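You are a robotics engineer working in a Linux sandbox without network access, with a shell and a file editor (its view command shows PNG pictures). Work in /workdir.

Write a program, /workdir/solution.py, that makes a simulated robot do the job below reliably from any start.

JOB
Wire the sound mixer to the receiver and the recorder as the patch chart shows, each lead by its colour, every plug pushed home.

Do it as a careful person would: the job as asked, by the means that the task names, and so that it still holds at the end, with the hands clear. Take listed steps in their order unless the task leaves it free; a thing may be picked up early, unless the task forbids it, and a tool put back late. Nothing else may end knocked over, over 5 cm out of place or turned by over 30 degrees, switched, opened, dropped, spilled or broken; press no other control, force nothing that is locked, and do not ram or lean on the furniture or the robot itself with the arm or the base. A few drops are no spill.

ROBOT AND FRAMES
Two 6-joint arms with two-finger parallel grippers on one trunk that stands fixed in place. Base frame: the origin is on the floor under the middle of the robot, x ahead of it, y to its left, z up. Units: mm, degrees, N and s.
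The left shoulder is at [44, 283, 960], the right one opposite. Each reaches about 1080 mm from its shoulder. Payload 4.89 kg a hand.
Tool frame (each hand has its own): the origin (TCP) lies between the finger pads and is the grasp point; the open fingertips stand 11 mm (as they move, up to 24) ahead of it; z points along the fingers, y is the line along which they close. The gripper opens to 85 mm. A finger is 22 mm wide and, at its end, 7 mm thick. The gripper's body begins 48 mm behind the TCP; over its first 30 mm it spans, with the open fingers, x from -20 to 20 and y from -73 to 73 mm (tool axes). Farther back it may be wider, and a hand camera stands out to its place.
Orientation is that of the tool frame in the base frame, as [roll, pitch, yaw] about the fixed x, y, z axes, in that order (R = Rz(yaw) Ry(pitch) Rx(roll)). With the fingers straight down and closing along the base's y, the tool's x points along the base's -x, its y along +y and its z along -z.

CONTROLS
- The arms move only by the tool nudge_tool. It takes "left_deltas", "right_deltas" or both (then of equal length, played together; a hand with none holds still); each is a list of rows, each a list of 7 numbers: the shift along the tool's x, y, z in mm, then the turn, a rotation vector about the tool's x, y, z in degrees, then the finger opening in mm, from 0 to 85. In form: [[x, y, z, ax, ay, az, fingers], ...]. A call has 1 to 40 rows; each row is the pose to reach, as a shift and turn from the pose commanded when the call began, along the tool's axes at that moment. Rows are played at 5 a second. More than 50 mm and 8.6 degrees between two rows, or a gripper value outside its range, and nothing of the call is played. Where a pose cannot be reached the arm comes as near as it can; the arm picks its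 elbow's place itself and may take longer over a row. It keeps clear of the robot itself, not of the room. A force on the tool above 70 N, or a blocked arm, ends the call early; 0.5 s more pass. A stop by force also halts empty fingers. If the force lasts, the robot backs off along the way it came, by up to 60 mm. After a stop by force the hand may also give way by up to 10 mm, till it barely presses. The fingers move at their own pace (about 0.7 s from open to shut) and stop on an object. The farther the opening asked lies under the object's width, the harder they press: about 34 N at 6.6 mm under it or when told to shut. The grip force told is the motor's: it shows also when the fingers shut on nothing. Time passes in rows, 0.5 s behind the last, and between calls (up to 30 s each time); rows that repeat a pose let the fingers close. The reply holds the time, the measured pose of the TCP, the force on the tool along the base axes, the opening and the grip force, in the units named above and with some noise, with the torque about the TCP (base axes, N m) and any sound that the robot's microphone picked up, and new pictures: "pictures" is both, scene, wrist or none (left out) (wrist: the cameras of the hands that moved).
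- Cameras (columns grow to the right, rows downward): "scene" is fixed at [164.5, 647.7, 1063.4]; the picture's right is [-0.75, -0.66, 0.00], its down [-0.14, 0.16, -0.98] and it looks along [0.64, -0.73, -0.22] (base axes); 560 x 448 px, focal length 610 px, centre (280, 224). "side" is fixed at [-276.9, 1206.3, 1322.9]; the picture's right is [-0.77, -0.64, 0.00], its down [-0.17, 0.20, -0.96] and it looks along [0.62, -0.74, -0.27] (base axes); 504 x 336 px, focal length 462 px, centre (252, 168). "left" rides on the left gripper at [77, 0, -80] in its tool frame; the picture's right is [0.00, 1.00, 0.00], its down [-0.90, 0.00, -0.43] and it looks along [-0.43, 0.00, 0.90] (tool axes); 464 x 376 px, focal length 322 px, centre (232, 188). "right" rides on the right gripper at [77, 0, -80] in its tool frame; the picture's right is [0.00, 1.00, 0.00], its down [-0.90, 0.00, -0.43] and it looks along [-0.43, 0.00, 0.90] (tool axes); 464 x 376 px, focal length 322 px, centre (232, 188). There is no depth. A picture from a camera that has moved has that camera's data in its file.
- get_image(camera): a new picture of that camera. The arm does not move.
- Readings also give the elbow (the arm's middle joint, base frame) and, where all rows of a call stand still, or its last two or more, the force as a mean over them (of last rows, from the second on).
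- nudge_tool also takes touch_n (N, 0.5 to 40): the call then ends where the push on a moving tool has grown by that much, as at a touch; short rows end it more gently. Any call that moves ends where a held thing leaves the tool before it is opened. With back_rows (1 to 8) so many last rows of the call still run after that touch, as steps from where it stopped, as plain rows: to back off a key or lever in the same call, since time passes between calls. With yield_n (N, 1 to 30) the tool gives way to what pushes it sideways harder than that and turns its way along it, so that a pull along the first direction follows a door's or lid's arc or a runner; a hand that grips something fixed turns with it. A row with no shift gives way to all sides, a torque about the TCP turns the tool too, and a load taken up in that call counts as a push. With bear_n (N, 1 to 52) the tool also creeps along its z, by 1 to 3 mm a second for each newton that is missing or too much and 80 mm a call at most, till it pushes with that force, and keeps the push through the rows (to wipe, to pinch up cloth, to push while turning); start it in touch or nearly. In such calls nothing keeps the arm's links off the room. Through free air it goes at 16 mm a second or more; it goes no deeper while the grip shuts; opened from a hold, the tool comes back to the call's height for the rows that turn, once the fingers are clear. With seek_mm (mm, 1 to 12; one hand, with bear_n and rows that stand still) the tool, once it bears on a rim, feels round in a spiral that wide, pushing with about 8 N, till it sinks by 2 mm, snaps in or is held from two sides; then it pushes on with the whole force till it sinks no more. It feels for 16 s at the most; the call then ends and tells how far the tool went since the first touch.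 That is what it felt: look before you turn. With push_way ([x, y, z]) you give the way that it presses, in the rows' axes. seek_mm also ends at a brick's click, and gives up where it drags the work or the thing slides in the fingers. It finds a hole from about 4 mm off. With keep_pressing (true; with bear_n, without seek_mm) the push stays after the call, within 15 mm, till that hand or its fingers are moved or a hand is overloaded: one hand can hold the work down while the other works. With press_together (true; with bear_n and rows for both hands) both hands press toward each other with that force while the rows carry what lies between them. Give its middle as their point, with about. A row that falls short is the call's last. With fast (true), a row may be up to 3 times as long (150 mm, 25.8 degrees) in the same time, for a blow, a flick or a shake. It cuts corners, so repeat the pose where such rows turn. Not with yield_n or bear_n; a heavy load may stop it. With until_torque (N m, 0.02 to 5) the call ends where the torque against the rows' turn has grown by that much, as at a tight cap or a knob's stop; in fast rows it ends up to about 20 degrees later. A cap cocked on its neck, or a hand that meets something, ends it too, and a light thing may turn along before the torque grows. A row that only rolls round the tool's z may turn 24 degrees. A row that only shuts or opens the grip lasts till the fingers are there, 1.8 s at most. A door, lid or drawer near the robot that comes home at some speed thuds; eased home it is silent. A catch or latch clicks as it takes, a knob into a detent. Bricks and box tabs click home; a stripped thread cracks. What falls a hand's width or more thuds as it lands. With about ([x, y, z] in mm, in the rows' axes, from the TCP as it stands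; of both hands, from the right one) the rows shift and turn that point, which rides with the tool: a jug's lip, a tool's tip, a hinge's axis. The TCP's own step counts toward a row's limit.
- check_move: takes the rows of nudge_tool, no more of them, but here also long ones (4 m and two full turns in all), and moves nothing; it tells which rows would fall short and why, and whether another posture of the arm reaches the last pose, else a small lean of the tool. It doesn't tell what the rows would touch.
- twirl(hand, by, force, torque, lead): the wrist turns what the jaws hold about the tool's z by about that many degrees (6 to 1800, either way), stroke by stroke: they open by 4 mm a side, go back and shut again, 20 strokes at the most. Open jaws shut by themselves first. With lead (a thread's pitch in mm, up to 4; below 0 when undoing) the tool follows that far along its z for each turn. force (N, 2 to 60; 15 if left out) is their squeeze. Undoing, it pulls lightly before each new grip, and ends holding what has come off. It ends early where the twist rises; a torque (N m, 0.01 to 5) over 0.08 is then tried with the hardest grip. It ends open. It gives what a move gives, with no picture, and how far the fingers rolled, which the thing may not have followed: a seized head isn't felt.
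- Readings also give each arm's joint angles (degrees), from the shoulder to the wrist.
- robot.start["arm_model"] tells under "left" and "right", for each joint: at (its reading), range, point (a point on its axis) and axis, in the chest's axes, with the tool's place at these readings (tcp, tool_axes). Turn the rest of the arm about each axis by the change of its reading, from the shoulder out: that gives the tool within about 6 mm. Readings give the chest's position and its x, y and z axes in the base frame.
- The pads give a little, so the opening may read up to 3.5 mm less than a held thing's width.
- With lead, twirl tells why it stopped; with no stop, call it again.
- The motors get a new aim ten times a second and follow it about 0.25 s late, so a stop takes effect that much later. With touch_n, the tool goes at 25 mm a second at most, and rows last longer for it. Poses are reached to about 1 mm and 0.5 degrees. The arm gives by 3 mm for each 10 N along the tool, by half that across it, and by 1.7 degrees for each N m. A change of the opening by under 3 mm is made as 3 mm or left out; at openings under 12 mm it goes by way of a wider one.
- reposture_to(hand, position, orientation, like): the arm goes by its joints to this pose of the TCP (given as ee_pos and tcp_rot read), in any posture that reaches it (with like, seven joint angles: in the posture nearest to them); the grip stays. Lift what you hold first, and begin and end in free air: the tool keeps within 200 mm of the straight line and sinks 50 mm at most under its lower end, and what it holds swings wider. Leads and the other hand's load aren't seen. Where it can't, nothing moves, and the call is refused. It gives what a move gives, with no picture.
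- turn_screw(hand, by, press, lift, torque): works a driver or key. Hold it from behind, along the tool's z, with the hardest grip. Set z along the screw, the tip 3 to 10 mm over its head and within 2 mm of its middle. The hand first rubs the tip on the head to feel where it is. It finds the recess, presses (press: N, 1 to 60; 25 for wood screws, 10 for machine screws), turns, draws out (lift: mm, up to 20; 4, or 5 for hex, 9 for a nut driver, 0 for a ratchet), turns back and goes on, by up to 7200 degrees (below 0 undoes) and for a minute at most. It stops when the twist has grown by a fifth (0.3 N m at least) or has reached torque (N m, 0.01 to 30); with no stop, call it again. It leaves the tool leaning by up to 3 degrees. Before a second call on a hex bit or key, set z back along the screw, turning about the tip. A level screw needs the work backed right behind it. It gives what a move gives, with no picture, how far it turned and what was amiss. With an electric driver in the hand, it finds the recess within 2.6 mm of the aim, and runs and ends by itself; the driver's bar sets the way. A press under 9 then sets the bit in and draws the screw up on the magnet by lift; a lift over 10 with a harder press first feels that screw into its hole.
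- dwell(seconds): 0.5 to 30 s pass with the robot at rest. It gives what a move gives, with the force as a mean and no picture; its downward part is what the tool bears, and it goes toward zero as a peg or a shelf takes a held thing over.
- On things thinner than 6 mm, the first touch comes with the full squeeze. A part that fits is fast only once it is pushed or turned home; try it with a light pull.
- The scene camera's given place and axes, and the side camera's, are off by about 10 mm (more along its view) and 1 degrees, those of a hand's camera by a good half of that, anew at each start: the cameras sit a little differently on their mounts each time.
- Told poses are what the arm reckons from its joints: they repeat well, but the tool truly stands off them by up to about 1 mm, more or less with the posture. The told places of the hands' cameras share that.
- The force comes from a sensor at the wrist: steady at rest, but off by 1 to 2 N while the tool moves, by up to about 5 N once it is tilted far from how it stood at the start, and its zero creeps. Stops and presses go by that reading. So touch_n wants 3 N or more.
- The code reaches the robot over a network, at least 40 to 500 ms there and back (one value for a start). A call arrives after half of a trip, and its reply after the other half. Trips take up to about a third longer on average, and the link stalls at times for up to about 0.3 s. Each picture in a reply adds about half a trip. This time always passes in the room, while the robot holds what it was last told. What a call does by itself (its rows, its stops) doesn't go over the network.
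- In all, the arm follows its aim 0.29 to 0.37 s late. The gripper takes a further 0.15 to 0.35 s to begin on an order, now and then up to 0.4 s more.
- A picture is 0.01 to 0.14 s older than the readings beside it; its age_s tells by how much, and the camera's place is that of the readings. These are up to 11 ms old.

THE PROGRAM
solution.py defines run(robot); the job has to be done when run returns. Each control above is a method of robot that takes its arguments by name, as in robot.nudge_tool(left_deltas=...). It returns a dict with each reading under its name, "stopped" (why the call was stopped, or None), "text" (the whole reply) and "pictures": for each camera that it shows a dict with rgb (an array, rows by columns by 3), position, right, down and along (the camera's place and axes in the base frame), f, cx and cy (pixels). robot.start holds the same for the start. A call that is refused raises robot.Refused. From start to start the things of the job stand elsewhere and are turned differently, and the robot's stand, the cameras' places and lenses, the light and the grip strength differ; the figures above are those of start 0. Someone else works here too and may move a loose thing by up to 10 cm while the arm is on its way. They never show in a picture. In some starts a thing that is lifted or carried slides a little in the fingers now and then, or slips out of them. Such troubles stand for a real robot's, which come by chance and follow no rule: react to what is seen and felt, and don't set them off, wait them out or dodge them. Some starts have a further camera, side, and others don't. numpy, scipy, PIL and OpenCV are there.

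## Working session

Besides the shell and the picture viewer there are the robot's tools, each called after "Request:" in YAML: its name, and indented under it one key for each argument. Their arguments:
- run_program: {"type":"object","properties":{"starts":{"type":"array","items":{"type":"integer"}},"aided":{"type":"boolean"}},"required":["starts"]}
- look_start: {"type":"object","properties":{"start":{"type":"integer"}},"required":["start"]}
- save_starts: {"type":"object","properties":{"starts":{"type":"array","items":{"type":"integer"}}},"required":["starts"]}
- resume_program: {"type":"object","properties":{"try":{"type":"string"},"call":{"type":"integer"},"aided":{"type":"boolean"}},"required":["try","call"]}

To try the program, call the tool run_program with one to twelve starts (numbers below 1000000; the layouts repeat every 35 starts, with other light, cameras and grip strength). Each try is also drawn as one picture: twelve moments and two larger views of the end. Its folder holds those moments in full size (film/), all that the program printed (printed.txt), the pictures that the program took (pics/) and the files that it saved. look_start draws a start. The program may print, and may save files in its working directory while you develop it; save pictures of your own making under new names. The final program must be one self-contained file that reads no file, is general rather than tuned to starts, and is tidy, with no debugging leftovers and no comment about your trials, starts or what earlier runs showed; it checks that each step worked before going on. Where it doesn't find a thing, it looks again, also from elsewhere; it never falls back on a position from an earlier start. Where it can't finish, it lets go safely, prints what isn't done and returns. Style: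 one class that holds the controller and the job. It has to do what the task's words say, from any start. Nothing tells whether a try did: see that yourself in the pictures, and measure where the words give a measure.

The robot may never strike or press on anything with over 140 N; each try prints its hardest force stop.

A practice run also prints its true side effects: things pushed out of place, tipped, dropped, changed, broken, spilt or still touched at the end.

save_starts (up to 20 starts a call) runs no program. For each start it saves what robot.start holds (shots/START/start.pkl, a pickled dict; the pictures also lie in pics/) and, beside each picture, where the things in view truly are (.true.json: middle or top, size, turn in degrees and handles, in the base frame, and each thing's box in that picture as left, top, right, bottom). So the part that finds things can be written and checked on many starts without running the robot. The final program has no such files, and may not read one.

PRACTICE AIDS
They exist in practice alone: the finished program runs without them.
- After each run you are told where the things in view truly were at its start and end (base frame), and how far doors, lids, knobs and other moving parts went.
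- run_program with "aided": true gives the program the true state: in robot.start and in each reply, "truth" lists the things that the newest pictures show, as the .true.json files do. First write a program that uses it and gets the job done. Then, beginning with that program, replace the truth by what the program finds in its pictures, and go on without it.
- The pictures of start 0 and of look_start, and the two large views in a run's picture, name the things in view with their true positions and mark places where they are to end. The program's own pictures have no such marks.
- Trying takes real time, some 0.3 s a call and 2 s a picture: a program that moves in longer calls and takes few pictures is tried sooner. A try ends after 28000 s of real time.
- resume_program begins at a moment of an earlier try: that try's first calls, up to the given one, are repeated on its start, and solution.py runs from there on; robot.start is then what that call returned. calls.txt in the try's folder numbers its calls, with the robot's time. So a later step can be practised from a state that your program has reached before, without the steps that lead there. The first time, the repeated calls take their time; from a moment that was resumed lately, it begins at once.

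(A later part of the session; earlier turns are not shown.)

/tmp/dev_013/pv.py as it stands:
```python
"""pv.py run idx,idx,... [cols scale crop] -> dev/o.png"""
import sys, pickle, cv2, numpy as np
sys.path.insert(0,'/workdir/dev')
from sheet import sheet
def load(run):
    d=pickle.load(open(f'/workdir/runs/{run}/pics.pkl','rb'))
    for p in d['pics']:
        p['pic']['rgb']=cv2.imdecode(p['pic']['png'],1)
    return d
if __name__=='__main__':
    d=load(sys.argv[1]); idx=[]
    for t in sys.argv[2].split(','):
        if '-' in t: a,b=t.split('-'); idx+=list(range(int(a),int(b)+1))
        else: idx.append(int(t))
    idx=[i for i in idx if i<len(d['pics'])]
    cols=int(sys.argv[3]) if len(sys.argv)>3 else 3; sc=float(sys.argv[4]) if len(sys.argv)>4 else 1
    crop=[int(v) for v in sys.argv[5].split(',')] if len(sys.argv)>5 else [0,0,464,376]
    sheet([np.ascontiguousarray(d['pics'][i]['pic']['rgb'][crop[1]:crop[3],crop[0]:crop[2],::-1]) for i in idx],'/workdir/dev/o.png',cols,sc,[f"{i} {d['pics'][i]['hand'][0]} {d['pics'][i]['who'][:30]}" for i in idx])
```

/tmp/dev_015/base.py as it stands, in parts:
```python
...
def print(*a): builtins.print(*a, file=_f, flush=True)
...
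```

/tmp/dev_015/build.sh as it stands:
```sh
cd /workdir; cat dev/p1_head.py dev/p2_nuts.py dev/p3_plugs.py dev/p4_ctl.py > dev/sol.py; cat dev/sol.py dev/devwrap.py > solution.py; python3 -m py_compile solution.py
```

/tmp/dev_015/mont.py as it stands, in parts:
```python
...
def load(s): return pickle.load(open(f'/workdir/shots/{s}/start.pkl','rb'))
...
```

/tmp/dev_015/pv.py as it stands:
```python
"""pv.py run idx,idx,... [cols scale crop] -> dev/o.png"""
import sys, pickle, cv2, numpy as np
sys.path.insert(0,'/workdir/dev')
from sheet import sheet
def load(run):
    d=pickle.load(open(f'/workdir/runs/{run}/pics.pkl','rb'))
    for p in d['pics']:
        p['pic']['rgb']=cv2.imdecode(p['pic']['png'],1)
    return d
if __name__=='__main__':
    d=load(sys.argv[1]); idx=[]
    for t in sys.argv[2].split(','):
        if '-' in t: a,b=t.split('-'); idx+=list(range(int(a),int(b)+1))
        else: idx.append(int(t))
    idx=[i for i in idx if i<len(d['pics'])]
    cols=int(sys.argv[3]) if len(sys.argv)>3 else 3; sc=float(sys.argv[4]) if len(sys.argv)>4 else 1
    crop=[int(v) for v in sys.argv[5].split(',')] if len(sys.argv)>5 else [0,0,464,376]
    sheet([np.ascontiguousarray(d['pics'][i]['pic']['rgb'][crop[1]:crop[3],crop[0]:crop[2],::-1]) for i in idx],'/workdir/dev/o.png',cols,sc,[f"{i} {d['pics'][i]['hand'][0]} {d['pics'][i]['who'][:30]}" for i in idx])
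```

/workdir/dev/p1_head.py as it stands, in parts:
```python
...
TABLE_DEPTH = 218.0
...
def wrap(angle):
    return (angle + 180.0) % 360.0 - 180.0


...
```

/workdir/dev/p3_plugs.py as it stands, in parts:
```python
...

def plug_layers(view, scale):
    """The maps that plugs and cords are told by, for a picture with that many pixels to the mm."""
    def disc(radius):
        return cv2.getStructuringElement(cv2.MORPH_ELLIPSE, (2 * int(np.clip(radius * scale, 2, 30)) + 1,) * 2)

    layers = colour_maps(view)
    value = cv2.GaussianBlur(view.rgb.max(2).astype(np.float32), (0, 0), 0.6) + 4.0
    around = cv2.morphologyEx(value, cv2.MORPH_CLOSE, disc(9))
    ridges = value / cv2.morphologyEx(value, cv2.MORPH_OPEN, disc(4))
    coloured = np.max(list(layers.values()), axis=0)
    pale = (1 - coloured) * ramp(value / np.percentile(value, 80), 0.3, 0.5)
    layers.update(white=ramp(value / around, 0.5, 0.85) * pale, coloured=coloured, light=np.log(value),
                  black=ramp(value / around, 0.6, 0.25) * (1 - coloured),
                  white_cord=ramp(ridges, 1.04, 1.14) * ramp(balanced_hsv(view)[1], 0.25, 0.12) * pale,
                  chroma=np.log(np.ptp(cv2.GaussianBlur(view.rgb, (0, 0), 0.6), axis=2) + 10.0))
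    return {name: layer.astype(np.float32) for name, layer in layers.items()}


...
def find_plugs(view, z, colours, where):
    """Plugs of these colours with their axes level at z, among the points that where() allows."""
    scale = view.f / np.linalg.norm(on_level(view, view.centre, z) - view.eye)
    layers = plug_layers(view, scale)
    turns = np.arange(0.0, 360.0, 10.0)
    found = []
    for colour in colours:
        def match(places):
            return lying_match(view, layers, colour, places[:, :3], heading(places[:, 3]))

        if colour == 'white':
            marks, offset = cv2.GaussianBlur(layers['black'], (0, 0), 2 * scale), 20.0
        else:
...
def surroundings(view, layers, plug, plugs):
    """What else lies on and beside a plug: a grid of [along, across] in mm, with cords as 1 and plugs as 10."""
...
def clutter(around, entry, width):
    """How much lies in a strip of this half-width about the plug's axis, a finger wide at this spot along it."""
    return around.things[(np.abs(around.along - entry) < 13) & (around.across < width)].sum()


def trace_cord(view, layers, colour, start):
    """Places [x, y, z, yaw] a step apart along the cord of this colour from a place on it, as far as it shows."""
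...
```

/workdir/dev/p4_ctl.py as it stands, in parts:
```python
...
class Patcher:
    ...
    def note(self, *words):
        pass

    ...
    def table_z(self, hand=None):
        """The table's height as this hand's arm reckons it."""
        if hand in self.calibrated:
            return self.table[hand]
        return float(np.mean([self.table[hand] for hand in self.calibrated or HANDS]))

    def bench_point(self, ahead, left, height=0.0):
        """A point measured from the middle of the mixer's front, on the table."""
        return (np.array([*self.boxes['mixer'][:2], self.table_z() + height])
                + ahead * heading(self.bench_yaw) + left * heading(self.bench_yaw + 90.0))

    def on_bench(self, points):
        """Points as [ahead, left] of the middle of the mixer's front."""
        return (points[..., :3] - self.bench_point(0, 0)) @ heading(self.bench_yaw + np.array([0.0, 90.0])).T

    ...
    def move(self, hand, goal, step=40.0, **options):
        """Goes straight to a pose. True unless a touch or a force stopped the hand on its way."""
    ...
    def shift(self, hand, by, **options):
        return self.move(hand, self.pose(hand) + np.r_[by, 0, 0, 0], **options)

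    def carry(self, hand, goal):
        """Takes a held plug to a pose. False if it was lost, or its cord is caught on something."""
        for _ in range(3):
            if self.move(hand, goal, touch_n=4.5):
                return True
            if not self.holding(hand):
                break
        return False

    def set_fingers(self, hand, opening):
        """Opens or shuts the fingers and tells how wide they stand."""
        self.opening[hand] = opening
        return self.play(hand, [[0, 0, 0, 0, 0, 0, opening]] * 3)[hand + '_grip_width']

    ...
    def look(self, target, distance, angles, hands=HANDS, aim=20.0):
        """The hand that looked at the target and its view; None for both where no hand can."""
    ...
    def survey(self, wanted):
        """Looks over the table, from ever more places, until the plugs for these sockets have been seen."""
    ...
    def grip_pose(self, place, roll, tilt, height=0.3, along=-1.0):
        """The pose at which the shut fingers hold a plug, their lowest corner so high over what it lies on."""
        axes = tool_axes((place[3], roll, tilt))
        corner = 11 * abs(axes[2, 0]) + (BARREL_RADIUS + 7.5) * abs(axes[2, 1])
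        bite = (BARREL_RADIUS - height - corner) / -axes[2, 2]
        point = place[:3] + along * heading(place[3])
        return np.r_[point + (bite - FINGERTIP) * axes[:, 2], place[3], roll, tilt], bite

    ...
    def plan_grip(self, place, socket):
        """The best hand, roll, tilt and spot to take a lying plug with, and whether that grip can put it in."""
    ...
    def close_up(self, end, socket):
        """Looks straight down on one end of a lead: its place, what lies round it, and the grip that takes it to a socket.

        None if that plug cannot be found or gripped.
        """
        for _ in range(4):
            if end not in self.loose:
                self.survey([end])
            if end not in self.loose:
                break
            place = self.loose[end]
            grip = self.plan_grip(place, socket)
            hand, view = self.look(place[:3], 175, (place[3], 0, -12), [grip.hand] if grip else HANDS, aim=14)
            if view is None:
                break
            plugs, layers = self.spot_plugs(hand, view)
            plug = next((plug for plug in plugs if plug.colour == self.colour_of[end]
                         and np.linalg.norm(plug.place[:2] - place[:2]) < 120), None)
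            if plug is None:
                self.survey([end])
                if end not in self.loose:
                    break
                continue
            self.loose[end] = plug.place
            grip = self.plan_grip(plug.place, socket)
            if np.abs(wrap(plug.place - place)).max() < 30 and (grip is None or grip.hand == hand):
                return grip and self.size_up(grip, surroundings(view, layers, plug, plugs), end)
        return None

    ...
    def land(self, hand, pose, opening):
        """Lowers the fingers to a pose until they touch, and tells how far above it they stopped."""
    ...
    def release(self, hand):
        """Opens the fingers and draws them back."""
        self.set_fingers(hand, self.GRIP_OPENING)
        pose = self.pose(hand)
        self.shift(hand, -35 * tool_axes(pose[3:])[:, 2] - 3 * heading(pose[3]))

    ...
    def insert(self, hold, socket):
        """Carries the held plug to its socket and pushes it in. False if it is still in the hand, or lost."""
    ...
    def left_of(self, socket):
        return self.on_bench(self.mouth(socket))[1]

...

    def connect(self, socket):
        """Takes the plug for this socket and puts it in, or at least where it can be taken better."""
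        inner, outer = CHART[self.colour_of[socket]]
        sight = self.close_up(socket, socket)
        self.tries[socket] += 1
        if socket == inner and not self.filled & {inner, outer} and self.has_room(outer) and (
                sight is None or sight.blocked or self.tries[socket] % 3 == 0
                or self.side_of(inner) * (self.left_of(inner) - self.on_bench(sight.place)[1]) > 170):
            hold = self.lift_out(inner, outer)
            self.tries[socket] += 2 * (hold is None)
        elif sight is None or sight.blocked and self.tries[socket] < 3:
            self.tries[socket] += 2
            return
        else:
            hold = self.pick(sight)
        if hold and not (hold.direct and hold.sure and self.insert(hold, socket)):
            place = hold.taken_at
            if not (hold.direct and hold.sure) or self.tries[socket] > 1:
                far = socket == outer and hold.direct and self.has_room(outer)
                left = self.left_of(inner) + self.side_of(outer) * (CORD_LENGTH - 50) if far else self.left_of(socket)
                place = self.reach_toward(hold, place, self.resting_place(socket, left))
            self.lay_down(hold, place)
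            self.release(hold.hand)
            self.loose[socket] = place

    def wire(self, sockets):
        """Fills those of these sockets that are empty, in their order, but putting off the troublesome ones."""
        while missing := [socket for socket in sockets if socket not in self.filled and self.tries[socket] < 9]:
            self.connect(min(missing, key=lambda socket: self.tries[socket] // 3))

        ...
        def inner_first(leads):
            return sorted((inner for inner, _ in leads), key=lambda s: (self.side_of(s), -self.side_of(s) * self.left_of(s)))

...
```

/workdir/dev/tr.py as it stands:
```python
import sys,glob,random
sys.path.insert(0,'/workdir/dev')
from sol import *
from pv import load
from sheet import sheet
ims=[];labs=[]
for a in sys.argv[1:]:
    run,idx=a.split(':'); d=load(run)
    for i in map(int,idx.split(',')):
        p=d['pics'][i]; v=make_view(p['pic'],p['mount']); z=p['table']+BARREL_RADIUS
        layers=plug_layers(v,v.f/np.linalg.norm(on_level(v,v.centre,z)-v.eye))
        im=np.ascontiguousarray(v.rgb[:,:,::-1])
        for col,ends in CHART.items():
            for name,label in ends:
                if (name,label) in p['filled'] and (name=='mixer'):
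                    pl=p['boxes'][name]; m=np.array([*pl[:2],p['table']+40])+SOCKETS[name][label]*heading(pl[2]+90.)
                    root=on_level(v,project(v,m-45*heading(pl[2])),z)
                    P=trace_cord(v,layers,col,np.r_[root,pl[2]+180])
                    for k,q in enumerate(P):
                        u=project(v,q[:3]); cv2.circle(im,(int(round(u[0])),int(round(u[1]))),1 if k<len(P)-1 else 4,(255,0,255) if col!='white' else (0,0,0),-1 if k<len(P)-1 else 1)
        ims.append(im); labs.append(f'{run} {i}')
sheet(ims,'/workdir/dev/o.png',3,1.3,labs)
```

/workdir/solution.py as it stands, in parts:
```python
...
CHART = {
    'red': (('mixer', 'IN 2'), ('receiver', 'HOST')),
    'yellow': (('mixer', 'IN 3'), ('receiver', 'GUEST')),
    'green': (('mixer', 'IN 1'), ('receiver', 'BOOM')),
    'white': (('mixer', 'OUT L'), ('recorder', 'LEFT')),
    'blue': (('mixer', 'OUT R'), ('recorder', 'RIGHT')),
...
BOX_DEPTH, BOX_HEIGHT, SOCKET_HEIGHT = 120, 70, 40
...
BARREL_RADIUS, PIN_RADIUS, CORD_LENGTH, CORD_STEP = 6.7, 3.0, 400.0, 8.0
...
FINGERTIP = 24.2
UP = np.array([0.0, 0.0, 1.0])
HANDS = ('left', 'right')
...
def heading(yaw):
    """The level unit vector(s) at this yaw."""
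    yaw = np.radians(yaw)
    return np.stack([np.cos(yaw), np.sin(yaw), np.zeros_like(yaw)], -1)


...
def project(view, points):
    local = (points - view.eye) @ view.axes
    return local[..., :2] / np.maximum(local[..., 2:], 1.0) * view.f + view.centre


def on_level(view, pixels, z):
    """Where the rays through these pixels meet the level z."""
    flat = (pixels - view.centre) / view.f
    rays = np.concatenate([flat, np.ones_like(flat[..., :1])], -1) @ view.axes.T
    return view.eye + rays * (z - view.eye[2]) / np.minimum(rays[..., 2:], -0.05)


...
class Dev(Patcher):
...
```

View /workdir/dev/o.png

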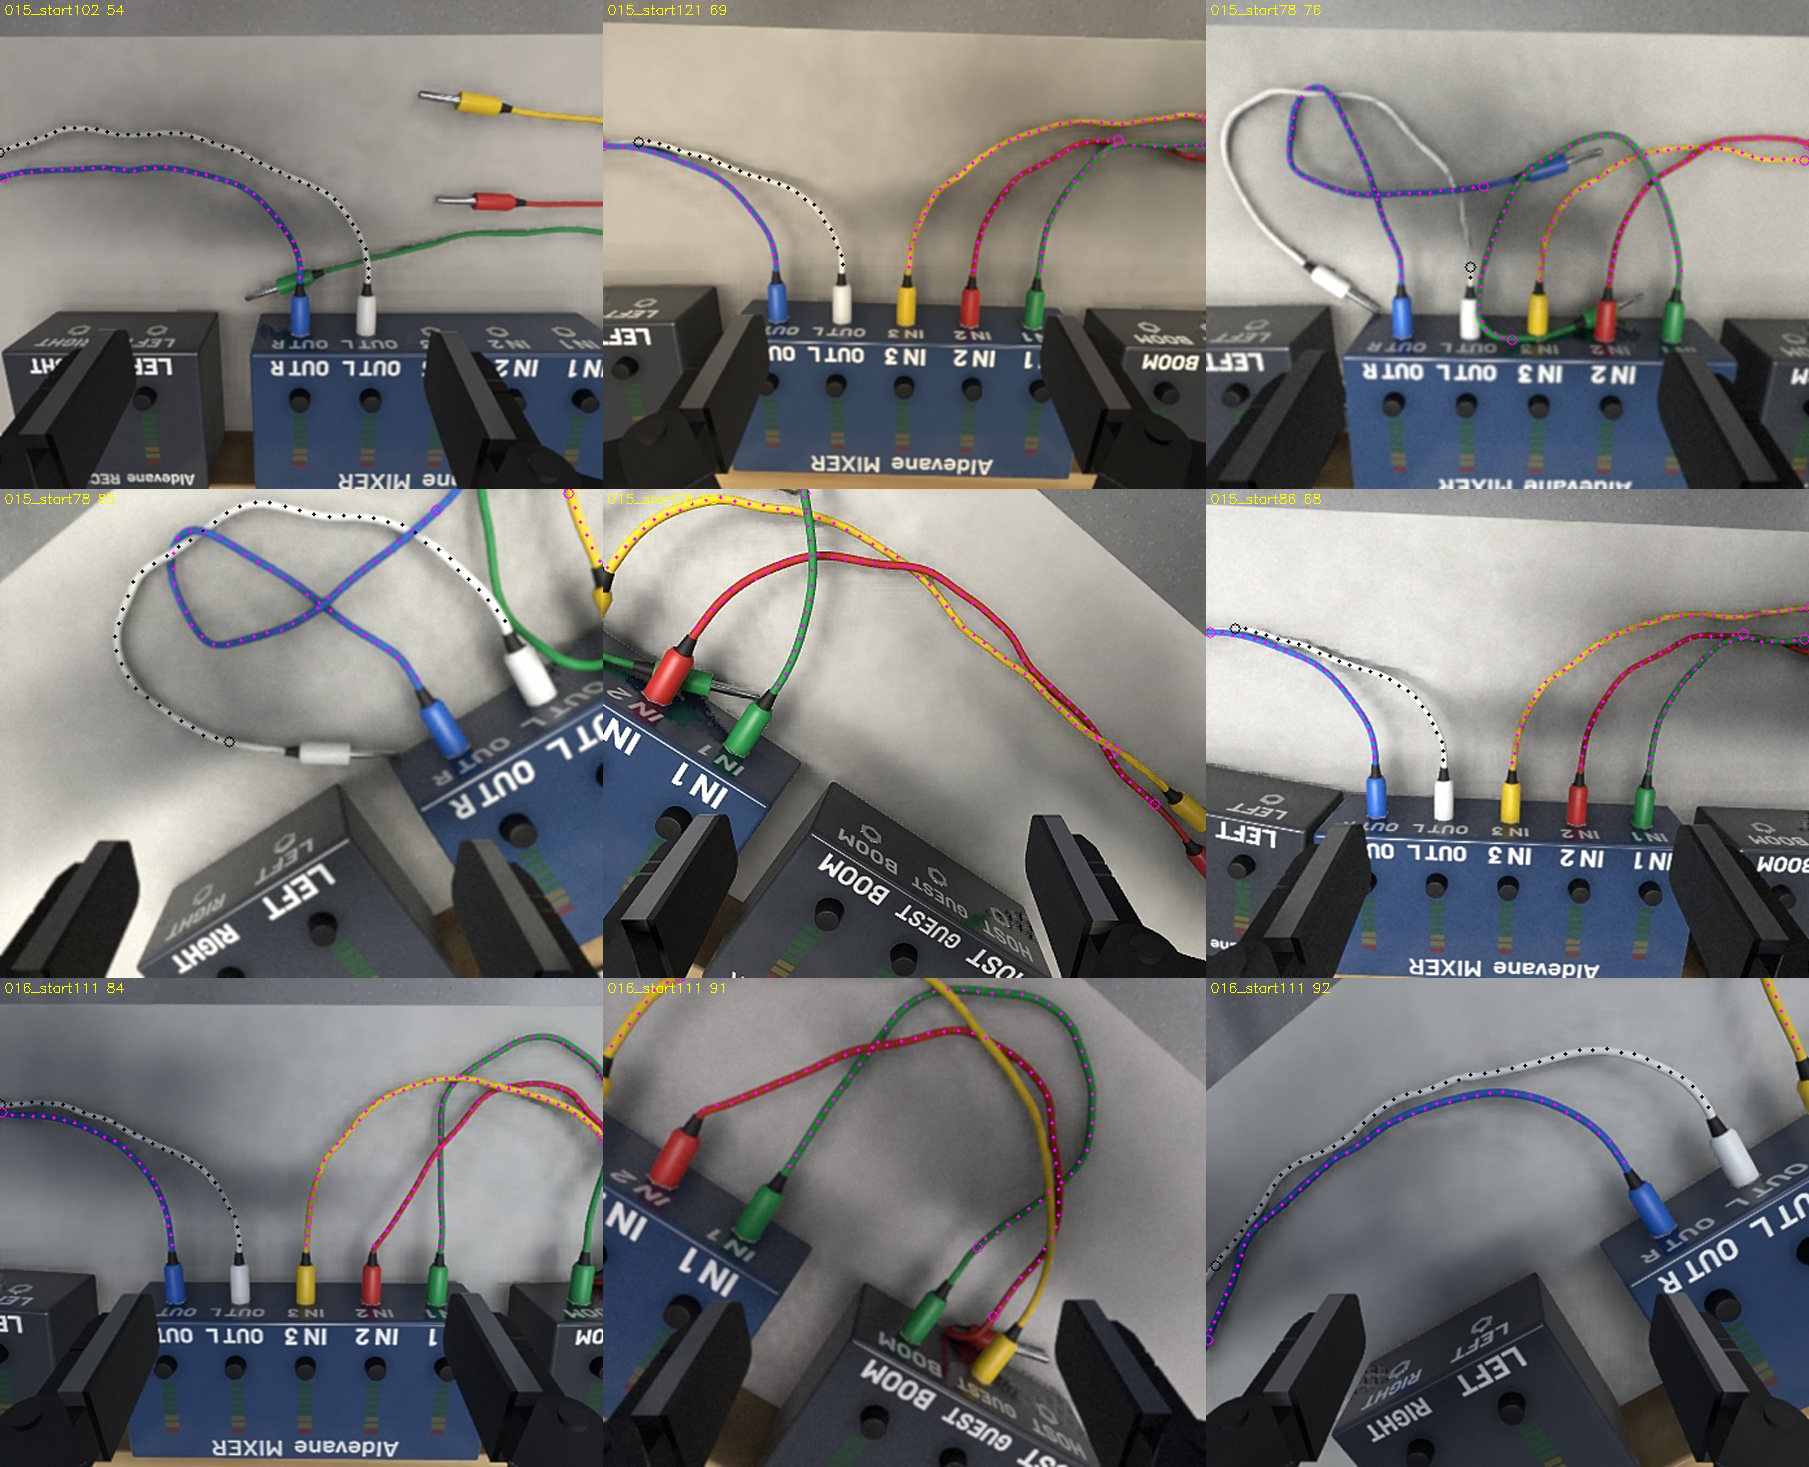

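```bash
cd /workdir && cat > dev/ed.py <<'E'
def edit(p,pairs):
    p='/workdir/dev/'+p
    s=open(p).read()
    for a,b in pairs:
        assert s.count(a)==1,(a,s.count(a)); s=s.replace(a,b)
    open(p,'w').write(s)
E
python - <<'E'
import sys; sys.path.insert(0,'/workdir/dev')
from ed import edit
edit('p3_plugs.py',[('''def plug_layers(view, scale):
    """The maps that plugs and cords are told by, for a picture with that many pixels to the mm."""
    def disc(radius):
        return cv2.getStructuringElement(cv2.MORPH_ELLIPSE, (2 * int(np.clip(radius * scale, 2, 30)) + 1,) * 2)
''','''def pixels_per_mm(view, z):
    return view.f / np.linalg.norm(on_level(view, view.centre, z) - view.eye)


def plug_layers(view, z):
    """The maps that plugs and cords at the level z are told by."""
    def disc(radius):
        size = 2 * int(np.clip(radius * pixels_per_mm(view, z), 2, 30)) + 1
        return cv2.getStructuringElement(cv2.MORPH_ELLIPSE, (size, size))
'''),
('''    scale = view.f / np.linalg.norm(on_level(view, view.centre, z) - view.eye)
    layers = plug_layers(view, scale)
''','''    scale, layers = pixels_per_mm(view, z), plug_layers(view, z)
''')])
edit('p4_ctl.py',[('''    def connect(self, socket):
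''','''    def take_cord(self, socket, anchor):
        """Grips the cord that comes from the anchor socket at a free spot far along it. It gives the hand and that length."""
        colour, middle = self.colour_of[socket], (self.left_of(socket) + self.left_of(anchor)) / 2
        yaw = self.bench_yaw + 25 * (self.tries[socket] % 3 - 1)
        hand, view = self.look(self.bench_point(-95, middle), 330, (yaw, 0, -10), aim=17)
        if view is None:
            return None, 0.0
        z, mouth = self.table_z(hand) + BARREL_RADIUS, self.mouth(anchor, hand)
        layers = plug_layers(view, z)
        root = on_level(view, project(view, mouth[:3] - 45 * heading(mouth[3])), z)
        spots = [SimpleNamespace(colour=colour, place=place, length=CORD_STEP * index)
                 for index, place in enumerate(trace_cord(view, layers, colour, np.r_[root, mouth[3] + 180]))]
        self.note('traced', socket, len(spots))
        for spot in sorted(spots[11:], key=lambda spot: 2 * clutter(surroundings(view, layers, spot, []), 0, 17) - spot.length):
            grip = self.plan_grip(spot.place, socket) or self.plan_grip(spot.place + [0, 0, 0, 180], socket)
            if grip and abs(grip.roll) <= 5 and grip.tilt <= 20:
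                self.hidden.clear()
                pose, _ = self.grip_pose(grip.place, grip.roll, grip.tilt)
                if self.land(grip.hand, pose, self.GRIP_OPENING) < 12:
                    self.shift(grip.hand, 1.5 * UP)
                    self.note('cord', spot, self.pose(grip.hand)[2] - pose[2])
                    if self.set_fingers(grip.hand, 0.0) > 2:
                        return grip.hand, spot.length
                self.release(grip.hand)
                break
        return None, 0.0

    def fetch(self, socket, anchor):
        """Pulls a plug that cannot be gripped into the open by its cord, whose other end is in the anchor socket."""
        hand, length = self.take_cord(socket, anchor)
        if hand is None:
            return
        side, radius, tail = np.sign(self.left_of(socket) - self.left_of(anchor)), 0.8 * length, CORD_LENGTH + 70 - length

        def swing(out, height):
            point = self.bench_point(-95, self.left_of(anchor) + side * out, height + FINGERTIP)
            return self.move(hand, np.r_[point, self.pose(hand)[3:]], touch_n=4.5)

        back = np.interp(length, [100, 260], [0.8 * radius, 0])
        rise = min(tail - 20, radius)
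        out = np.sqrt(radius ** 2 - rise ** 2)
        if self.shift(hand, 45 * UP, touch_n=4.5) and swing(-back, SOCKET_HEIGHT + np.sqrt(radius ** 2 - back ** 2)):
            swing(out, SOCKET_HEIGHT + rise)
        swing(max(out - 0.5 * rise, 0.5 * radius), 14)
        self.release(hand)
        self.loose.pop(socket, None)

    def connect(self, socket):
'''),
('''        sight = self.close_up(socket, socket)
        self.tries[socket] += 1
''','''        other = inner if socket == outer else outer
        sight = self.close_up(socket, socket)
        self.tries[socket] += 1
'''),
('''        elif sight is None or sight.blocked and self.tries[socket] < 3:
''','''        elif other in self.filled and (sight is None or self.tries[socket] == 7):
            self.fetch(socket, other)
            self.tries[socket] += 1
            return
        elif sight is None or sight.blocked and self.tries[socket] < 3:
'''),
('''        for _ in range(3):
            self.wire(inner_first(CHART.values()))
''','''        for _ in range(3):
            self.tries = dict.fromkeys(self.tries, 0)
            self.wire(inner_first(CHART.values()))
''')])
E
sed -i 's/layers=plug_layers(v,.*/layers=plug_layers(v,z)/' dev/tr.py
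cat > dev/reswrap.py <<'E'

def run(robot):
    RUN, CALL = _RES
    old = _pk.load(open(f'/workdir/runs/{RUN}/pics.pkl', 'rb'))
    pic = [p for p in old['pics'] if p['call'] <= CALL][-1]
    now = dict(robot.start)
    class R:
        start = _pk.load(open(f'/workdir/shots/{RUN.split("start")[1]}/start.pkl', 'rb'))
        Refused = robot.Refused
        nudge_tool = staticmethod(robot.nudge_tool)
    d = Dev(R)
    d.state.update(now)
    d.opening = {h: min(85., now[h + '_grip_width']) for h in HANDS}
    d.labels, d.mount, d.boxes, d.filled = old['labels'], old['mount'], pic['boxes'], set(pic['filled'])
    d.snapped = set(d.filled)
    d.calibrated = {p['hand'] for p in old['pics'] if 'close_up' in p['who']}
    for h in d.calibrated: d.table[h] = [p['table'] for p in old['pics'] if p['hand'] == h][-1]
    d.bench_yaw = float(np.median([b[2] for b in d.boxes.values()]))
    d.lanes = dict(blue=-60, white=-96, green=-42, red=-78, yellow=-114)
    d.find_boxes = d.learn_labels = d.share_lanes = d.clear_edge = d.spread = lambda: None
    sv = d.survey; first = [1]
    d.survey = lambda w: first.pop() if first else sv(w)
    try:
        d.run()
    except Exception:
        _tb.print_exc(file=d.f); print(_tb.format_exc()[-400:])
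    finally:
        d.note('END filled', len(d.filled), 'tries', {k: v for k, v in d.tries.items() if v > 1}, 'real', round(_time.time() - d.t0))
        _pk.dump(dict(pics=d.pics, labels=d.labels, mount=d.mount), open('pics.pkl', 'wb'))
E
cat > dev/buildres.sh <<'E'
cd /workdir; bash dev/build.sh; echo "_RES = ('$1', $2)" >> solution.py; cat dev/reswrap.py >> solution.py; python3 -m py_compile solution.py
E
bash dev/buildres.sh 016_start111 548; ls shots | tr '\n' ' '; sed -n '546,550p' runs/016_start111/calls.txt | cut -c1-160; grep -n '^548 ' runs/016_start111/log.txt | cut -c1-200;  grep '^759 ' runs/015_start78/log.txt | cut -c1-200
```

```text
0 1 10 11 12 13 14 15 16 17 18 19 2 20 21 22 23 24 25 26 27 28 29 3 30 31 32 33 34 4 5 6 7 8 9 546 1178.0 s nudge_tool
547 1181.8 s nudge_tool
548 1182.8 s nudge_tool
549 1186.9 s nudge_tool
550 1190.4 s nudge_tool
719:548 1182.8 r view<look<inspect [788.5 -91.6 920.1  -0.1   0.3  27.9] F [-0.5 -0.5  1.9] w 85.2  PIC108 
759 1750.8 r view<look<inspect [787.  -32.2 919.3  -0.1   0.1  28.2] F [-1.3 -0.2  0.7] w 85.2  PIC165 
```

Request:
save_starts:
  starts: [111,78]

```text
shots/111: start.pkl, pics/000_scene.true.json, pics/000_right.true.json, pics/000_left.true.json, pics/000_side.true.json
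shots/78: start.pkl, pics/000_scene.true.json, pics/000_right.true.json, pics/000_left.true.json, pics/000_side.true.json
```

Request:
resume_program:
  try: "016_start111"
  call: 548
  aided: true

```text
start 111: the program ran to its end; ended at 1942 s after 326 calls; force stops 0; side effects: none; picture: runs/018_start111/film.png
truly, at the start (base frame, mm): red jack lead middle [760.0, -43.0, 743.0]; red jack plug middle [760.0, 190.0, 747.0], turned 1.0 degrees; red jack plug middle [759.0, -276.0, 747.0], turned 5.0 degrees; yellow jack lead middle [696.0, 6.0, 743.0]; yellow jack plug middle [697.0, 239.0, 747.0], turned 0.0 degrees; yellow jack plug middle [696.0, -227.0, 747.0], turned 0.0 degrees; green jack lead middle [791.0, -7.0, 744.0]; green jack plug middle [802.0, 224.0, 747.0], turned 2.0 degrees; green jack plug middle [723.0, -226.0, 747.0], turned 146.0 degrees; white jack lead middle [712.0, -206.0, 743.0]; white jack plug middle [722.0, 27.0, 747.0], turned 9.0 degrees; white jack plug middle [701.0, -439.0, 747.0], turned -2.0 degrees; blue jack lead middle [776.0, -169.0, 747.0]; blue jack plug middle [679.0, 39.0, 747.0], turned 30.0 degrees; blue jack plug middle [808.0, -396.0, 747.0], turned 177.0 degrees; sound recorder middle [910.0, -343.0, 780.0], turned -93.0 degrees
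truly, at the end (base frame, mm): red jack lead middle [776.0, 94.0, 778.0]; red jack plug middle [856.0, 220.0, 780.0], turned 91.0 degrees; red jack plug middle [856.0, -40.0, 780.0], turned 94.0 degrees; yellow jack lead middle [746.0, 35.0, 763.0]; yellow jack plug middle [856.0, 170.0, 780.0], turned -90.0 degrees; yellow jack plug middle [856.0, -90.0, 780.0], turned -100.0 degrees; green jack lead middle [736.0, 80.0, 756.0]; green jack plug middle [856.0, 120.0, 780.0], turned -90.0 degrees; green jack plug middle [856.0, 10.0, 780.0], turned -91.0 degrees; white jack lead middle [733.0, -228.0, 760.0]; white jack plug middle [856.0, -140.0, 780.0], turned -2.0 degrees; white jack plug middle [855.0, -310.0, 780.0], turned 111.0 degrees; blue jack lead middle [734.0, -282.0, 761.0]; blue jack plug middle [854.0, -370.0, 780.0], turned -91.0 degrees; blue jack plug middle [856.0, -191.0, 780.0], turned -90.0 degrees
```

```bash
cd /workdir && python dev/lg.py 018_start111 | sed 's/| see[0-9]*: //g' | cut -c1-900; grep -n 'take_cord\|fetch\|# cord' runs/018_start111/log.txt | cut -c1-200 | head -60
```

```text
 | see13:r848/174/116(0.53) | see29:r848/174/116(0.54) | see46:r849/174/116(0.55) | see63:r849/174/106(0.54) | see80:r850/175/107(0.55) traced (receiver, HOST) 47 cord (colour=red, place=([826 , 159.7, 746.8, -0 ]), length=360.0) 0.9 | see85:r843/188/118(0.62) | see86:r843/190/109(0.65) traced (receiver, HOST) 41 cord (colour=red, place=([720.4, 28.1, 746.8, 133 ]), length=136.0) 5.0 | see89:r741/239/-180(0.75) | see90:r740/240/178(0.91)
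@273 p90 HOST [740.1 240.3 747.3 178.5] r r-14 t0 c127.6 [0, 1, 1] landed 0 22 -0.3 closed91 0.6 | see92:r766/225/152(0.88) | see93:r767/225/152(0.92)
@295 p93 HOST [767 224.6 746.8 152.5] l r0 t0 c0.0 [0, 1, 0] landed 0 22 -0.5 closed94 0.6 h-0.3 box95[854.1 167.1 3.4] 0.84 h-0.7 entered 11.7 pushed T 30.3 box97[861.3 -90.2 -0 ] 0.97
@319 p97 gaps {OUT R: -0.4, IN 2: -0.2, OUT L: -0.4, IN 3: -0.6, IN 1: -0.4} box98[861 169.8 -0 ] 0.96
@322 p98 gaps {GUEST: -0.4, BOOM: -0.4, HOST: -0.4} box99[860.1 -340.1 -1 ] 0.97
@325 p99 gaps {LEFT: 0.0, RIGHT: -0.4}
@326 p99 END filled 10 tries {HOST: 6} real 495
308:225 1707.4 l view<look<take_cord [787.2  86.3 975.   -0.2   0.   -9.9] F [0.1 0.5 0.3] w 84.8  PIC83 
312:228 1714.4 l land<take_cord<fetch [824.9 161.9 774.8  -0.   -4.8   0.1] F [ 0.  -0.1  0.5] w 22.0   
313:229 1717.1 l land<take_cord<fetch [825.4 161.3 765.6   0.   -5.2  -0.2] F [0.5 0.1 1.3] w 22.0 TOUCH  
314:230 1718.1 l take_cord<fetch [825.3 161.6 766.7   0.   -5.2  -0.2] F [ 0.  -0.2  0.6] w 22.0   
315:# cord namespace(colour='red', place=array([826. , 159.7, 746.8,  -0. ]), length=360.0) 0.9343130455395112
316:231 1720.0 l set_fingers<take_cord<fetch<connect [825.2 164.8 765.2   0.4  -5.3  -0.4] F [-0.4  6.7  0.4] w 16.0   
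317:232 1721.2 l fetch<connect [824.2 163.9 765.5   0.5  -5.2  -0.2] F [-3.   1.2  0.7] w 15.5 TOUCH  
318:233 1722.2 l swing<fetch<connect [822.4 164.4 765.8   0.4  -5.3  -0.3] F [-3.6  3.4  0.3] w 15.5 TOUCH  
319:234 1724.2 l set_fingers<release<fetch<connect [822.4 164.4 765.8   0.5  -5.3  -0.3] F [ 0.2 -0.2  0.2] w 22.0   
320:235 1725.2 l release<fetch [820.3 166.1 800.4   0.   -5.3  -0.3] F [-0.2  0.1 -0.6] w 22.0   
337:249 1760.3 l view<look<take_cord [786.   77.9 974.9 -25.2  -0.1 -10. ] F [0.1 0.3 0. ] w 85.2  PIC87 
342:253 1771.8 l land<take_cord<fetch [721.   27.4 772.9 132.9   0.2   0. ] F [ 0.4 -0.6  0.5] w 22.0   
343:254 1773.7 l land<take_cord<fetch [721.9  27.3 768.7 132.9   0.2   0. ] F [ 0.7 -0.1  2.1] w 22.0 TOUCH  
344:255 1774.7 l take_cord<fetch [721.6  27.4 769.7 132.9   0.2   0. ] F [ 0.6 -0.4  0.8] w 22.0   
345:# cord namespace(colour='red', place=array([720.4,  28.1, 746.8, 133. ]), length=136.0) 5.079836286376576
346:256 1776.5 l set_fingers<take_cord<fetch<connect [721.7  27.3 769.8 132.9   0.2   0. ] F [ 0.5 -0.7  0.6] w 3.2   
347:257 1779.0 l fetch<connect [721.1  27.5 814.3 132.9   0.2   0. ] F [ 0.4  0.  -0.2] w 3.2   
348:258 1785.5 l swing<fetch<connect [759.3 -86.  875.9 132.9   0.2   0.2] F [ 1.1  1.7 -1.9] w 3.2 TOUCH  
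349:259 1791.9 l swing<fetch<connect [765.2  14.4 780.7 132.9   0.2   0. ] F [ 0.5 -1.2  1.2] w 3.2   
350:260 1793.7 l set_fingers<release<fetch<connect [765.   14.4 780.7 132.9   0.3   0. ] F [-0.5 -0.9  0.3] w 22.5   
351:261 1794.6 l release<fetch [767.7  12.4 815.2 132.9   0.2   0. ] F [-0.3 -0.1  0. ] w 22.5   
```

```bash
cd /workdir && python - <<'E'
import sys; sys.path.insert(0,'/workdir/dev')
from ed import edit
edit('p4_ctl.py',[('''        for spot in sorted(spots[11:], key=lambda spot: 2 * clutter(surroundings(view, layers, spot, []), 0, 17) - spot.length):
''','''        spots = [spot for spot in spots if spot.length > 85 and 12 - TABLE_DEPTH < self.on_bench(spot.place)[0] < -60]
        for spot in sorted(spots, key=lambda spot: 2 * clutter(surroundings(view, layers, spot, []), 0, 17) - spot.length):
'''),
('''if self.set_fingers(grip.hand, 0.0) > 2:''','''if 1.5 < self.set_fingers(grip.hand, 0.0) < 10:'''),
('''                self.survey([end])
                if end not in self.loose:
                    break
                continue
''','''                self.survey([end])
                if end not in self.loose or np.abs(wrap(self.loose[end] - place)).max() < 12:
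                    break
                continue
''')])
E
bash dev/buildres.sh 015_start78 759
```

```text
(no output)
```

Request:
resume_program:
  try: "015_start78"
  call: 759
  aided: true

```text
start 78: the program ran to its end; ended at 4944 s after 1350 calls; force stops 0; side effects: none; picture: runs/019_start78/film.png
truly, at the start (base frame, mm): red jack lead middle [736.0, 33.0, 743.0]; red jack plug middle [723.0, 266.0, 747.0], turned 3.0 degrees; red jack plug middle [745.0, -200.0, 747.0], turned 13.0 degrees; yellow jack lead middle [707.0, 9.0, 745.0]; yellow jack plug middle [691.0, 240.0, 747.0], turned 2.0 degrees; yellow jack plug middle [773.0, -210.0, 747.0], turned -62.0 degrees; green jack lead middle [827.0, 34.0, 745.0]; green jack plug middle [826.0, 267.0, 747.0], turned 0.0 degrees; green jack plug middle [814.0, -198.0, 747.0], turned -179.0 degrees; white jack lead middle [713.0, -110.0, 744.0]; white jack plug middle [773.0, 114.0, 747.0], turned -30.0 degrees; white jack plug middle [683.0, -341.0, 747.0], turned -4.0 degrees; blue jack lead middle [810.0, -137.0, 744.0]; blue jack plug middle [805.0, 95.0, 747.0], turned -38.0 degrees; blue jack plug middle [810.0, -369.0, 747.0], turned 0.0 degrees; sound recorder middle [916.0, -270.0, 780.0], turned -89.0 degrees
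truly, at the end (base frame, mm): red jack lead middle [692.0, 304.0, 759.0]; red jack plug middle [868.0, 374.0, 780.0], turned -119.0 degrees; red jack plug middle [648.0, 166.0, 780.0], turned -84.0 degrees; yellow jack lead middle [668.0, 254.0, 755.0]; yellow jack plug middle [843.0, 331.0, 780.0], turned -118.0 degrees; yellow jack plug middle [651.0, 116.0, 780.0], turned 102.0 degrees; green jack lead middle [622.0, 206.0, 617.0]; green jack plug middle [640.0, 215.0, 780.0], turned 97.0 degrees; green jack plug middle [606.0, 213.0, 401.0], turned 7.0 degrees; white jack lead middle [684.0, -96.0, 759.0]; white jack plug middle [853.0, -231.0, 780.0], turned -76.0 degrees; white jack plug middle [663.0, 67.0, 780.0], turned -126.0 degrees; blue jack lead middle [607.0, -27.0, 712.0]; blue jack plug middle [586.0, -22.0, 594.0], turned 4.0 degrees; blue jack plug middle [669.0, 17.0, 780.0], turned 96.0 degrees
Not done: the green plug is not known to be home in BOOM of the receiver.
Not done: the blue plug is not known to be home in RIGHT of the recorder.
```

```bash
cd /workdir && python dev/lg.py 019_start78 | sed 's/| see[0-9]*: //g' | cut -c1-700 | head -30; grep 'fetch\|# cord' runs/019_start78/log.txt | grep -v 'travel\|view<' | cut -c1-170 | head -70
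```

```text
 | see0:b749/-34/104(0.75) | see12:b759/-36/115(0.69) traced (receiver, BOOM) 47 cord (colour=green, place=([712.6, 6.5, 747.3, -79.1]), length=136.0) 3.9 | see28:b657/38/-176(0.49) | see29:g635/221/-167(0.45) | see31:g605/231/4(0.51) | see32:g617/226/4(0.49)
@111 p32 BOOM [616.7 225.8 747.3 3.5] l r0 t0 c0.0 [0, 67, 29] landed 0 18 36.0 landed 0 22 -3.4 closed33 None | see34:b627/27/173(0.51) | see35:b633/30/3(0.45) | see49:b660/39/-177(0.48) | see50:g640/223/-22(0.46) | see52:b627/27/-165(0.56) | see53:b633/22/4(0.5) traced (recorder, RIGHT) 1 | see55:b637/30/7(0.43) | see69:b662/39/-176(0.48) | see70:g639/220/-166(0.45) | see72:b627/26/3(0.55) | see73:b638/29/6(0.48)
@263 p73 RIGHT [637.6 28.8 746.8 6 ] r r0 t0 c0.0 [0, 48, 0] landed -12 18 -3.0 closed74 None | see75:g603/231/6(0.46) | see90:g638/222/-22(0.44) | see91:b662/38/-176(0.52) traced (receiver, BOOM) 1 traced (receiver, BOOM) 1 | see95:b626/26/4(0.62) | see96:b638/28/6(0.5)
@340 p96 RIGHT [638.4 28.3 746.8 5.5] r r0 t0 c0.0 [0, 46, 0] landed -12 18 -3.1 closed97 None | see98:b637/28/10(0.49)
@355 p98 RIGHT [636.6 28 746.8 9.5] r r0 t0 c0.0 [0, 41, 0] landed -12 18 -2.8 closed99 None | see115:b662/35/-176(0.46) | see116:g634/217/-176(0.47) | see117:b625/23/6(0.51) | see118:b642/26/7(0.48)
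@427 p118 RIGHT [641.5 26.1 746.8 7 ] r r0 t0 c0.0 [0, 65, 0] landed -12 18 -3.0 closed119 None | see120:g608/233/8(0.46) | see121:g618/216/3(0.43) | see135:g644/216/-21(0.46) | see136:b667/32/6(0.55) | see152:g644/216/-22(0.46) | see153:b667/32/7(0.54) traced (receiver, BOOM) 1 | see170:b667/32/-176(0.47) | see171:g644/215/-22(0.46) | see173:b633/21/-166(0.52) | see174:b640/15/4(0.5) | see175:b642/24/7(0.46)
@609 p175 RIGHT [642.1 24.4 746.8 7 ] r r0 t0 c0.0 [0, 46, 0] traced (recorder, RIGHT) 1 | see177:b643/22/10(0.5)
@615 p177 RIGHT [643.1 22.5 746.8 9.5] r r0 t0 c0.0 [0, 40, 0] landed -24 18 -1.2 closed178 None box179[862.3 -29 -0.9] 0.08 box179[969 26.9 0.2] 0.21 box180[865.9 -13.8 -1 ] 0.11 box180[970.5 29.3 -0.3] 0.2 box181[857.2 -37 -0.1] 0.04 box181[783.1 6 19.6] 0.18 box182[881.2 -15.5 3.1] 0.08 box182[837.4 57.3 -12.4] 0.2
@642 p182 gaps {IN 1: None, IN 2: None, OUT L: None, OUT R: None, IN 3: None} box183[875.7 208.7 1.8] 0.12 box183[996.7 135.1 3.3] 0.33 box184[872.9 214 2.5] 0.11 box184[904.9 159.8 0.1] 0.21 box185[869.6 201.8 0.8] 0.09 box185[846.9 328.3 -30.2] 0.89 box186[847.2 328.4 -30 ] 0.89
@651 p186 gaps {HOST: -0.2, GUEST: -0.6} box187[856.4 -262.3 -4.2] 0.96
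@654 p187 gaps {LEFT: 0.1} | see188:g614/211/8(0.48)
@658 p188 BOOM [614.4 210.6 747.3 8 ] l r0 t0 c0.0 [0, 51, 63] landed -54 12 -3.0 closed189 None | see190:g622/212/6(0.45)
@674 p190 BOOM [621.6 212.2 747.3 6.5] l r0 t0 c0.0 [0, 56, 26] landed -54 12 -2.0 closed191 None | see192:g621/212/8(0.48)
@690 p192 BOOM [621.4 212.4 747.3 8 ] l r0 t0 c0.0 [0, 64, 24] landed -54 12 -2.4 closed193 None | see209:b674/22/4(0.53) | see210:g643/204/-175(0.46) | see225:b674/22/5(0.52) | see226:g644/204/-176(0.46) traced (recorder, RIGHT) 1 | see243:b674/23/5(0.51) | see244:g643/204/-175(0.46) traced (recorder, RIGHT) 1 | see247:g611/217/8(0.48) | see262:g644/204/-176(0.44) | see263:b673/22/7(0.57) traced (receiver, BOOM) 1 traced (receiver, BOOM) 1 | see281:b674/22/5(0.53) | see282:g645/205/9(0.43) traced (recorder, RIGHT) 1 traced (receiver, BOOM) 1 | see300:b674/22/6(0.52) | see301:g644/204/-176(0.46) traced (recorder, RIGHT) 1 | see318:b674/23/6(0.52) | see319:g644/204/-176(0.45) traced (recorder
@1078 p325 gaps {IN 1: None, IN 2: None, OUT L: None, OUT R: None, IN 3: None} box326[847.1 328.5 -30 ] 0.88
@1081 p326 gaps {HOST: -0.8, GUEST: -0.8} box327[856.2 -262.5 -4.3] 0.96
@1084 p327 gaps {LEFT: -0.2} | see328:g610/224/8(0.48) | see329:g623/209/6(0.43) traced (receiver, BOOM) 1 | see331:g623/209/4(0.45) traced (receiver, BOOM) 1 | see347:b674/22/5(0.52) | see348:g643/204/-176(0.44) traced (recorder, RIGHT) 1 | see365:b674/22/6(0.52) | see366:g644/205/-175(0.46) traced (recorder, RIGHT) 1 | see369:g611/217/8(0.49) | see370:g623/211/6(0.44) traced (receiver, BOOM) 1 | see386:b673/22/6(0.52) | see387:g644/204/-175(0.46) traced (recorder, RIGHT) 1 | see390:g610/217/8(0.5) | see391:g624/210/4(0.45) traced (receiver, BOOM) 1 | see393:g623/211/8(0.46)
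@1290 p393 BOOM [623.4 210.9 747.3 7.5] l r0 t0 c0.0 [0, 60, 27] landed -54 12 -2.7 closed394 None | see395:b652/14/10(0.52)
@1311 p395 RIGHT [651.8 13.8 746.8 10 ] r r0 t0 c0.0 [0, 12, 0] traced (recorder, RIGHT) 1 | see397:b657/16/6(0.47)
@1317 p397 RIGHT [657.4 15.8 746.8 5.5] r r0 t0 c0.0 [0, 43, 0] landed 0 22 -1.0 closed398 None box399[860 -15.8 -1.4] 0.09 box399[784.2 24.4 20.5] 0.18 box400[866.6 -32.2 2 ] 0.11 box400[847.5 92.4 -16.4] 0.19 box401[860.9 -37.5 -1.1] 0.05 box401[926 41.2 -4.6] 0.17 box402[851.2 -49.3 -1.4] 0.05 box402[961.9 47.1 0.3] 0.2
@1343 p402 gaps {IN 1: None, IN 2: None, OUT L: None, OUT R: None, IN 3: None} box403[846.9 328.3 -30.1] 0.89
@1346 p403 gaps {HOST: 0.0, GUEST: -0.2} box404[856.1 -262.3 -4.3] 0.96
@1349 p404 gaps {LEFT: 0.1}
@1350 p404 END filled 8 tries {BOOM: 9, RIGHT: 9} real 1498
49 1878.3 l land<take_cord<fetch [712.5   7.3 774.1 -79.4  -0.1   0.3] F [ 0.6 -1.   0.6] w 22.4   
50 1880.4 l land<take_cord<fetch [712.6   7.2 768.2 -79.4   0.    0.3] F [-0.2 -1.3  1.6] w 22.4 TOUCH  
51 1881.4 l take_cord<fetch [712.6   7.1 769.  -79.4  -0.1   0.3] F [-0.3 -1.4  1. ] w 22.4   
# cord namespace(colour='green', place=array([712.6,   6.5, 747.3, -79.1]), length=136.0) 3.9057353990652928
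52 1883.4 l set_fingers<take_cord<fetch<connect [712.7   7.1 769.1 -78.9  -0.1   0.3] F [ 0.2 -1.   0.5] w 2.7   
53 1885.9 l fetch<connect [712.8   7.7 814.1 -78.9  -0.1   0.3] F [ 2.1 -0.6 -0.4] w 2.7   
54 1890.2 l swing<fetch<connect [758.3   1.7 877.5 -78.9  -0.1   0.3] F [ 2.   0.5 -3.4] w 2.7 TOUCH  
55 1897.2 l swing<fetch<connect [764.9 120.5 780.4 -78.9  -0.1   0.3] F [-0.1 -2.2  0.6] w 2.7   
56 1899.0 l set_fingers<release<fetch<connect [764.9 120.4 780.4 -78.9  -0.1   0.3] F [-0.2 -1.2  0.1] w 21.9   
57 1899.9 l release<fetch [764.5 124.  814.7 -78.9   0.    0.4] F [-0.4 -1.9 -0.1] w 21.9   
```

```bash
cd /workdir && python dev/lg.py 019_start78 44 75 | cut -c1-170; python dev/pv.py 019_start78 13-24 4
```

```text
44 1865.0 r park<travel [482.6 -573.7 1050.9 -19.9 0.1 -0.2] F [-1.4 0.4 -0.1] w 85.2 
45 1868.6 l travel<look [787.2 114.2 973.1 0.2 0.2 -10.3] F [0 -1.3 0.5] w 85.2 
46 1869.6 l view<look<take_cord [787.2 114.4 973.1 0.2 0 -10.3] F [-0.2 -1 0.4] w 85.2 PIC15 
 traced (receiver, BOOM) 47
47 1873.1 l travel<land [712.1 7.2 865.7 -79.1 0 -0.2] F [-0.2 -1.6 0.2] w 22.4 
48 1874.9 l travel<land [712.7 7.3 839.9 -79 0 -0.2] F [-0.1 -1.6 0.4] w 22.4 
49 1878.3 l land<take_cord<fetch [712.5 7.3 774.1 -79.4 -0.1 0.3] F [0.6 -1 0.6] w 22.4 
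50 1880.4 l land<take_cord<fetch [712.6 7.2 768.2 -79.4 0 0.3] F [-0.2 -1.3 1.6] w 22.4 TOUCH 
51 1881.4 l take_cord<fetch [712.6 7.1 769 -79.4 -0.1 0.3] F [-0.3 -1.4 1 ] w 22.4 
 cord (colour=green, place=([712.6, 6.5, 747.3, -79.1]), length=136.0) 3.9
52 1883.4 l set_fingers<take_cord<fetch<connect [712.7 7.1 769.1 -78.9 -0.1 0.3] F [0.2 -1 0.5] w 2.7 
53 1885.9 l fetch<connect [712.8 7.7 814.1 -78.9 -0.1 0.3] F [2.1 -0.6 -0.4] w 2.7 
54 1890.2 l swing<fetch<connect [758.3 1.7 877.5 -78.9 -0.1 0.3] F [2 0.5 -3.4] w 2.7 TOUCH 
55 1897.2 l swing<fetch<connect [764.9 120.5 780.4 -78.9 -0.1 0.3] F [-0.1 -2.2 0.6] w 2.7 
56 1899.0 l set_fingers<release<fetch<connect [764.9 120.4 780.4 -78.9 -0.1 0.3] F [-0.2 -1.2 0.1] w 21.9 
57 1899.9 l release<fetch [764.5 124 814.7 -78.9 0 0.4] F [-0.4 -1.9 -0.1] w 21.9 
58 1901.1 l park [764.3 123.1 864.9 -79 -0.1 0.4] F [0.3 -2.8 -1.7] w 21.9 
59 1904.9 l park<travel [482.7 573.8 1053.3 20.2 0.1 0.4] F [-0.2 -0.9 0.3] w 85.2 
60 1909.8 r travel<look [777.8 -33.5 974.7 -0.1 -0.1 -9.8] F [-1.4 0.3 0.1] w 85.2 
61 1911.7 r view<look<survey [777.5 -32.3 975 -0.1 -0.1 -9.8] F [-1.3 0.1 0.1] w 85.2 PIC16 
 spotted []
62 1916.0 r park<travel [482.5 -574.2 1050.7 -20 0.2 -0.4] F [-1.4 0 -0.1] w 85.2 
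63 1919.2 l travel<look [776.6 256.9 975.5 -0.2 -0.1 -9.9] F [0.1 -1.2 0.1] w 85.2 
64 1920.1 l view<look<survey [776.6 256.9 975.4 -0.1 -0.2 -9.8] F [0.4 -0.9 0.3] w 85.2 PIC17 
 spotted []
65 1923.3 l park<travel [483.7 574 1052.6 19.9 -0.1 -0.3] F [0 -0.7 0.9] w 85.2 
66 1927.0 r travel<look [776.8 -323.6 975.5 -0.3 -0.3 -9.7] F [-1.9 0.2 0.2] w 85.2 
67 1928.9 r view<look<survey [776.8 -323.7 975.6 -0.3 -0.3 -9.7] F [-2.1 -0.1 0.3] w 85.2 PIC18 
 spotted []
68 1931.9 r park<travel [483.9 -574.4 1049.7 -19.8 0.1 0.2] F [-1.4 0.1 0 ] w 85.2 
69 1934.3 l travel<look [778.4 487.7 976.3 -0.1 0.1 -10.1] F [-0.1 -1.5 0.5] w 85.2 
70 1935.3 l view<look<survey [778.2 487.8 975.8 -0.1 0 -10 ] F [-0.6 -1.6 0.4] w 85.2 PIC19 
 spotted []
71 1937.9 l park<travel [482.2 573.6 1049.9 19.9 0 0.4] F [-0.1 -1 0.7] w 85.2 
72 1940.2 r travel<look [777.1 -553.1 975.3 -0.1 0.3 -10 ] F [-1.8 0 0.5] w 85.2 
73 1941.2 r view<look<survey [776.8 -553.3 975.5 -0.1 0.3 -9.8] F [-1.9 0.3 0.1] w 85.2 PIC20 
 spotted []
74 1945.0 r travel<look [841.1 -32.6 967.2 -0.3 -0.2 9.8] F [-1.6 -0.5 0.4] w 85.2 
75 1946.0 r view<look<survey [841 -32.5 967.1 -0.3 -0.1 9.9] F [-1.7 -0.6 0.4] w 85.2 PIC21 
 spotted []
```

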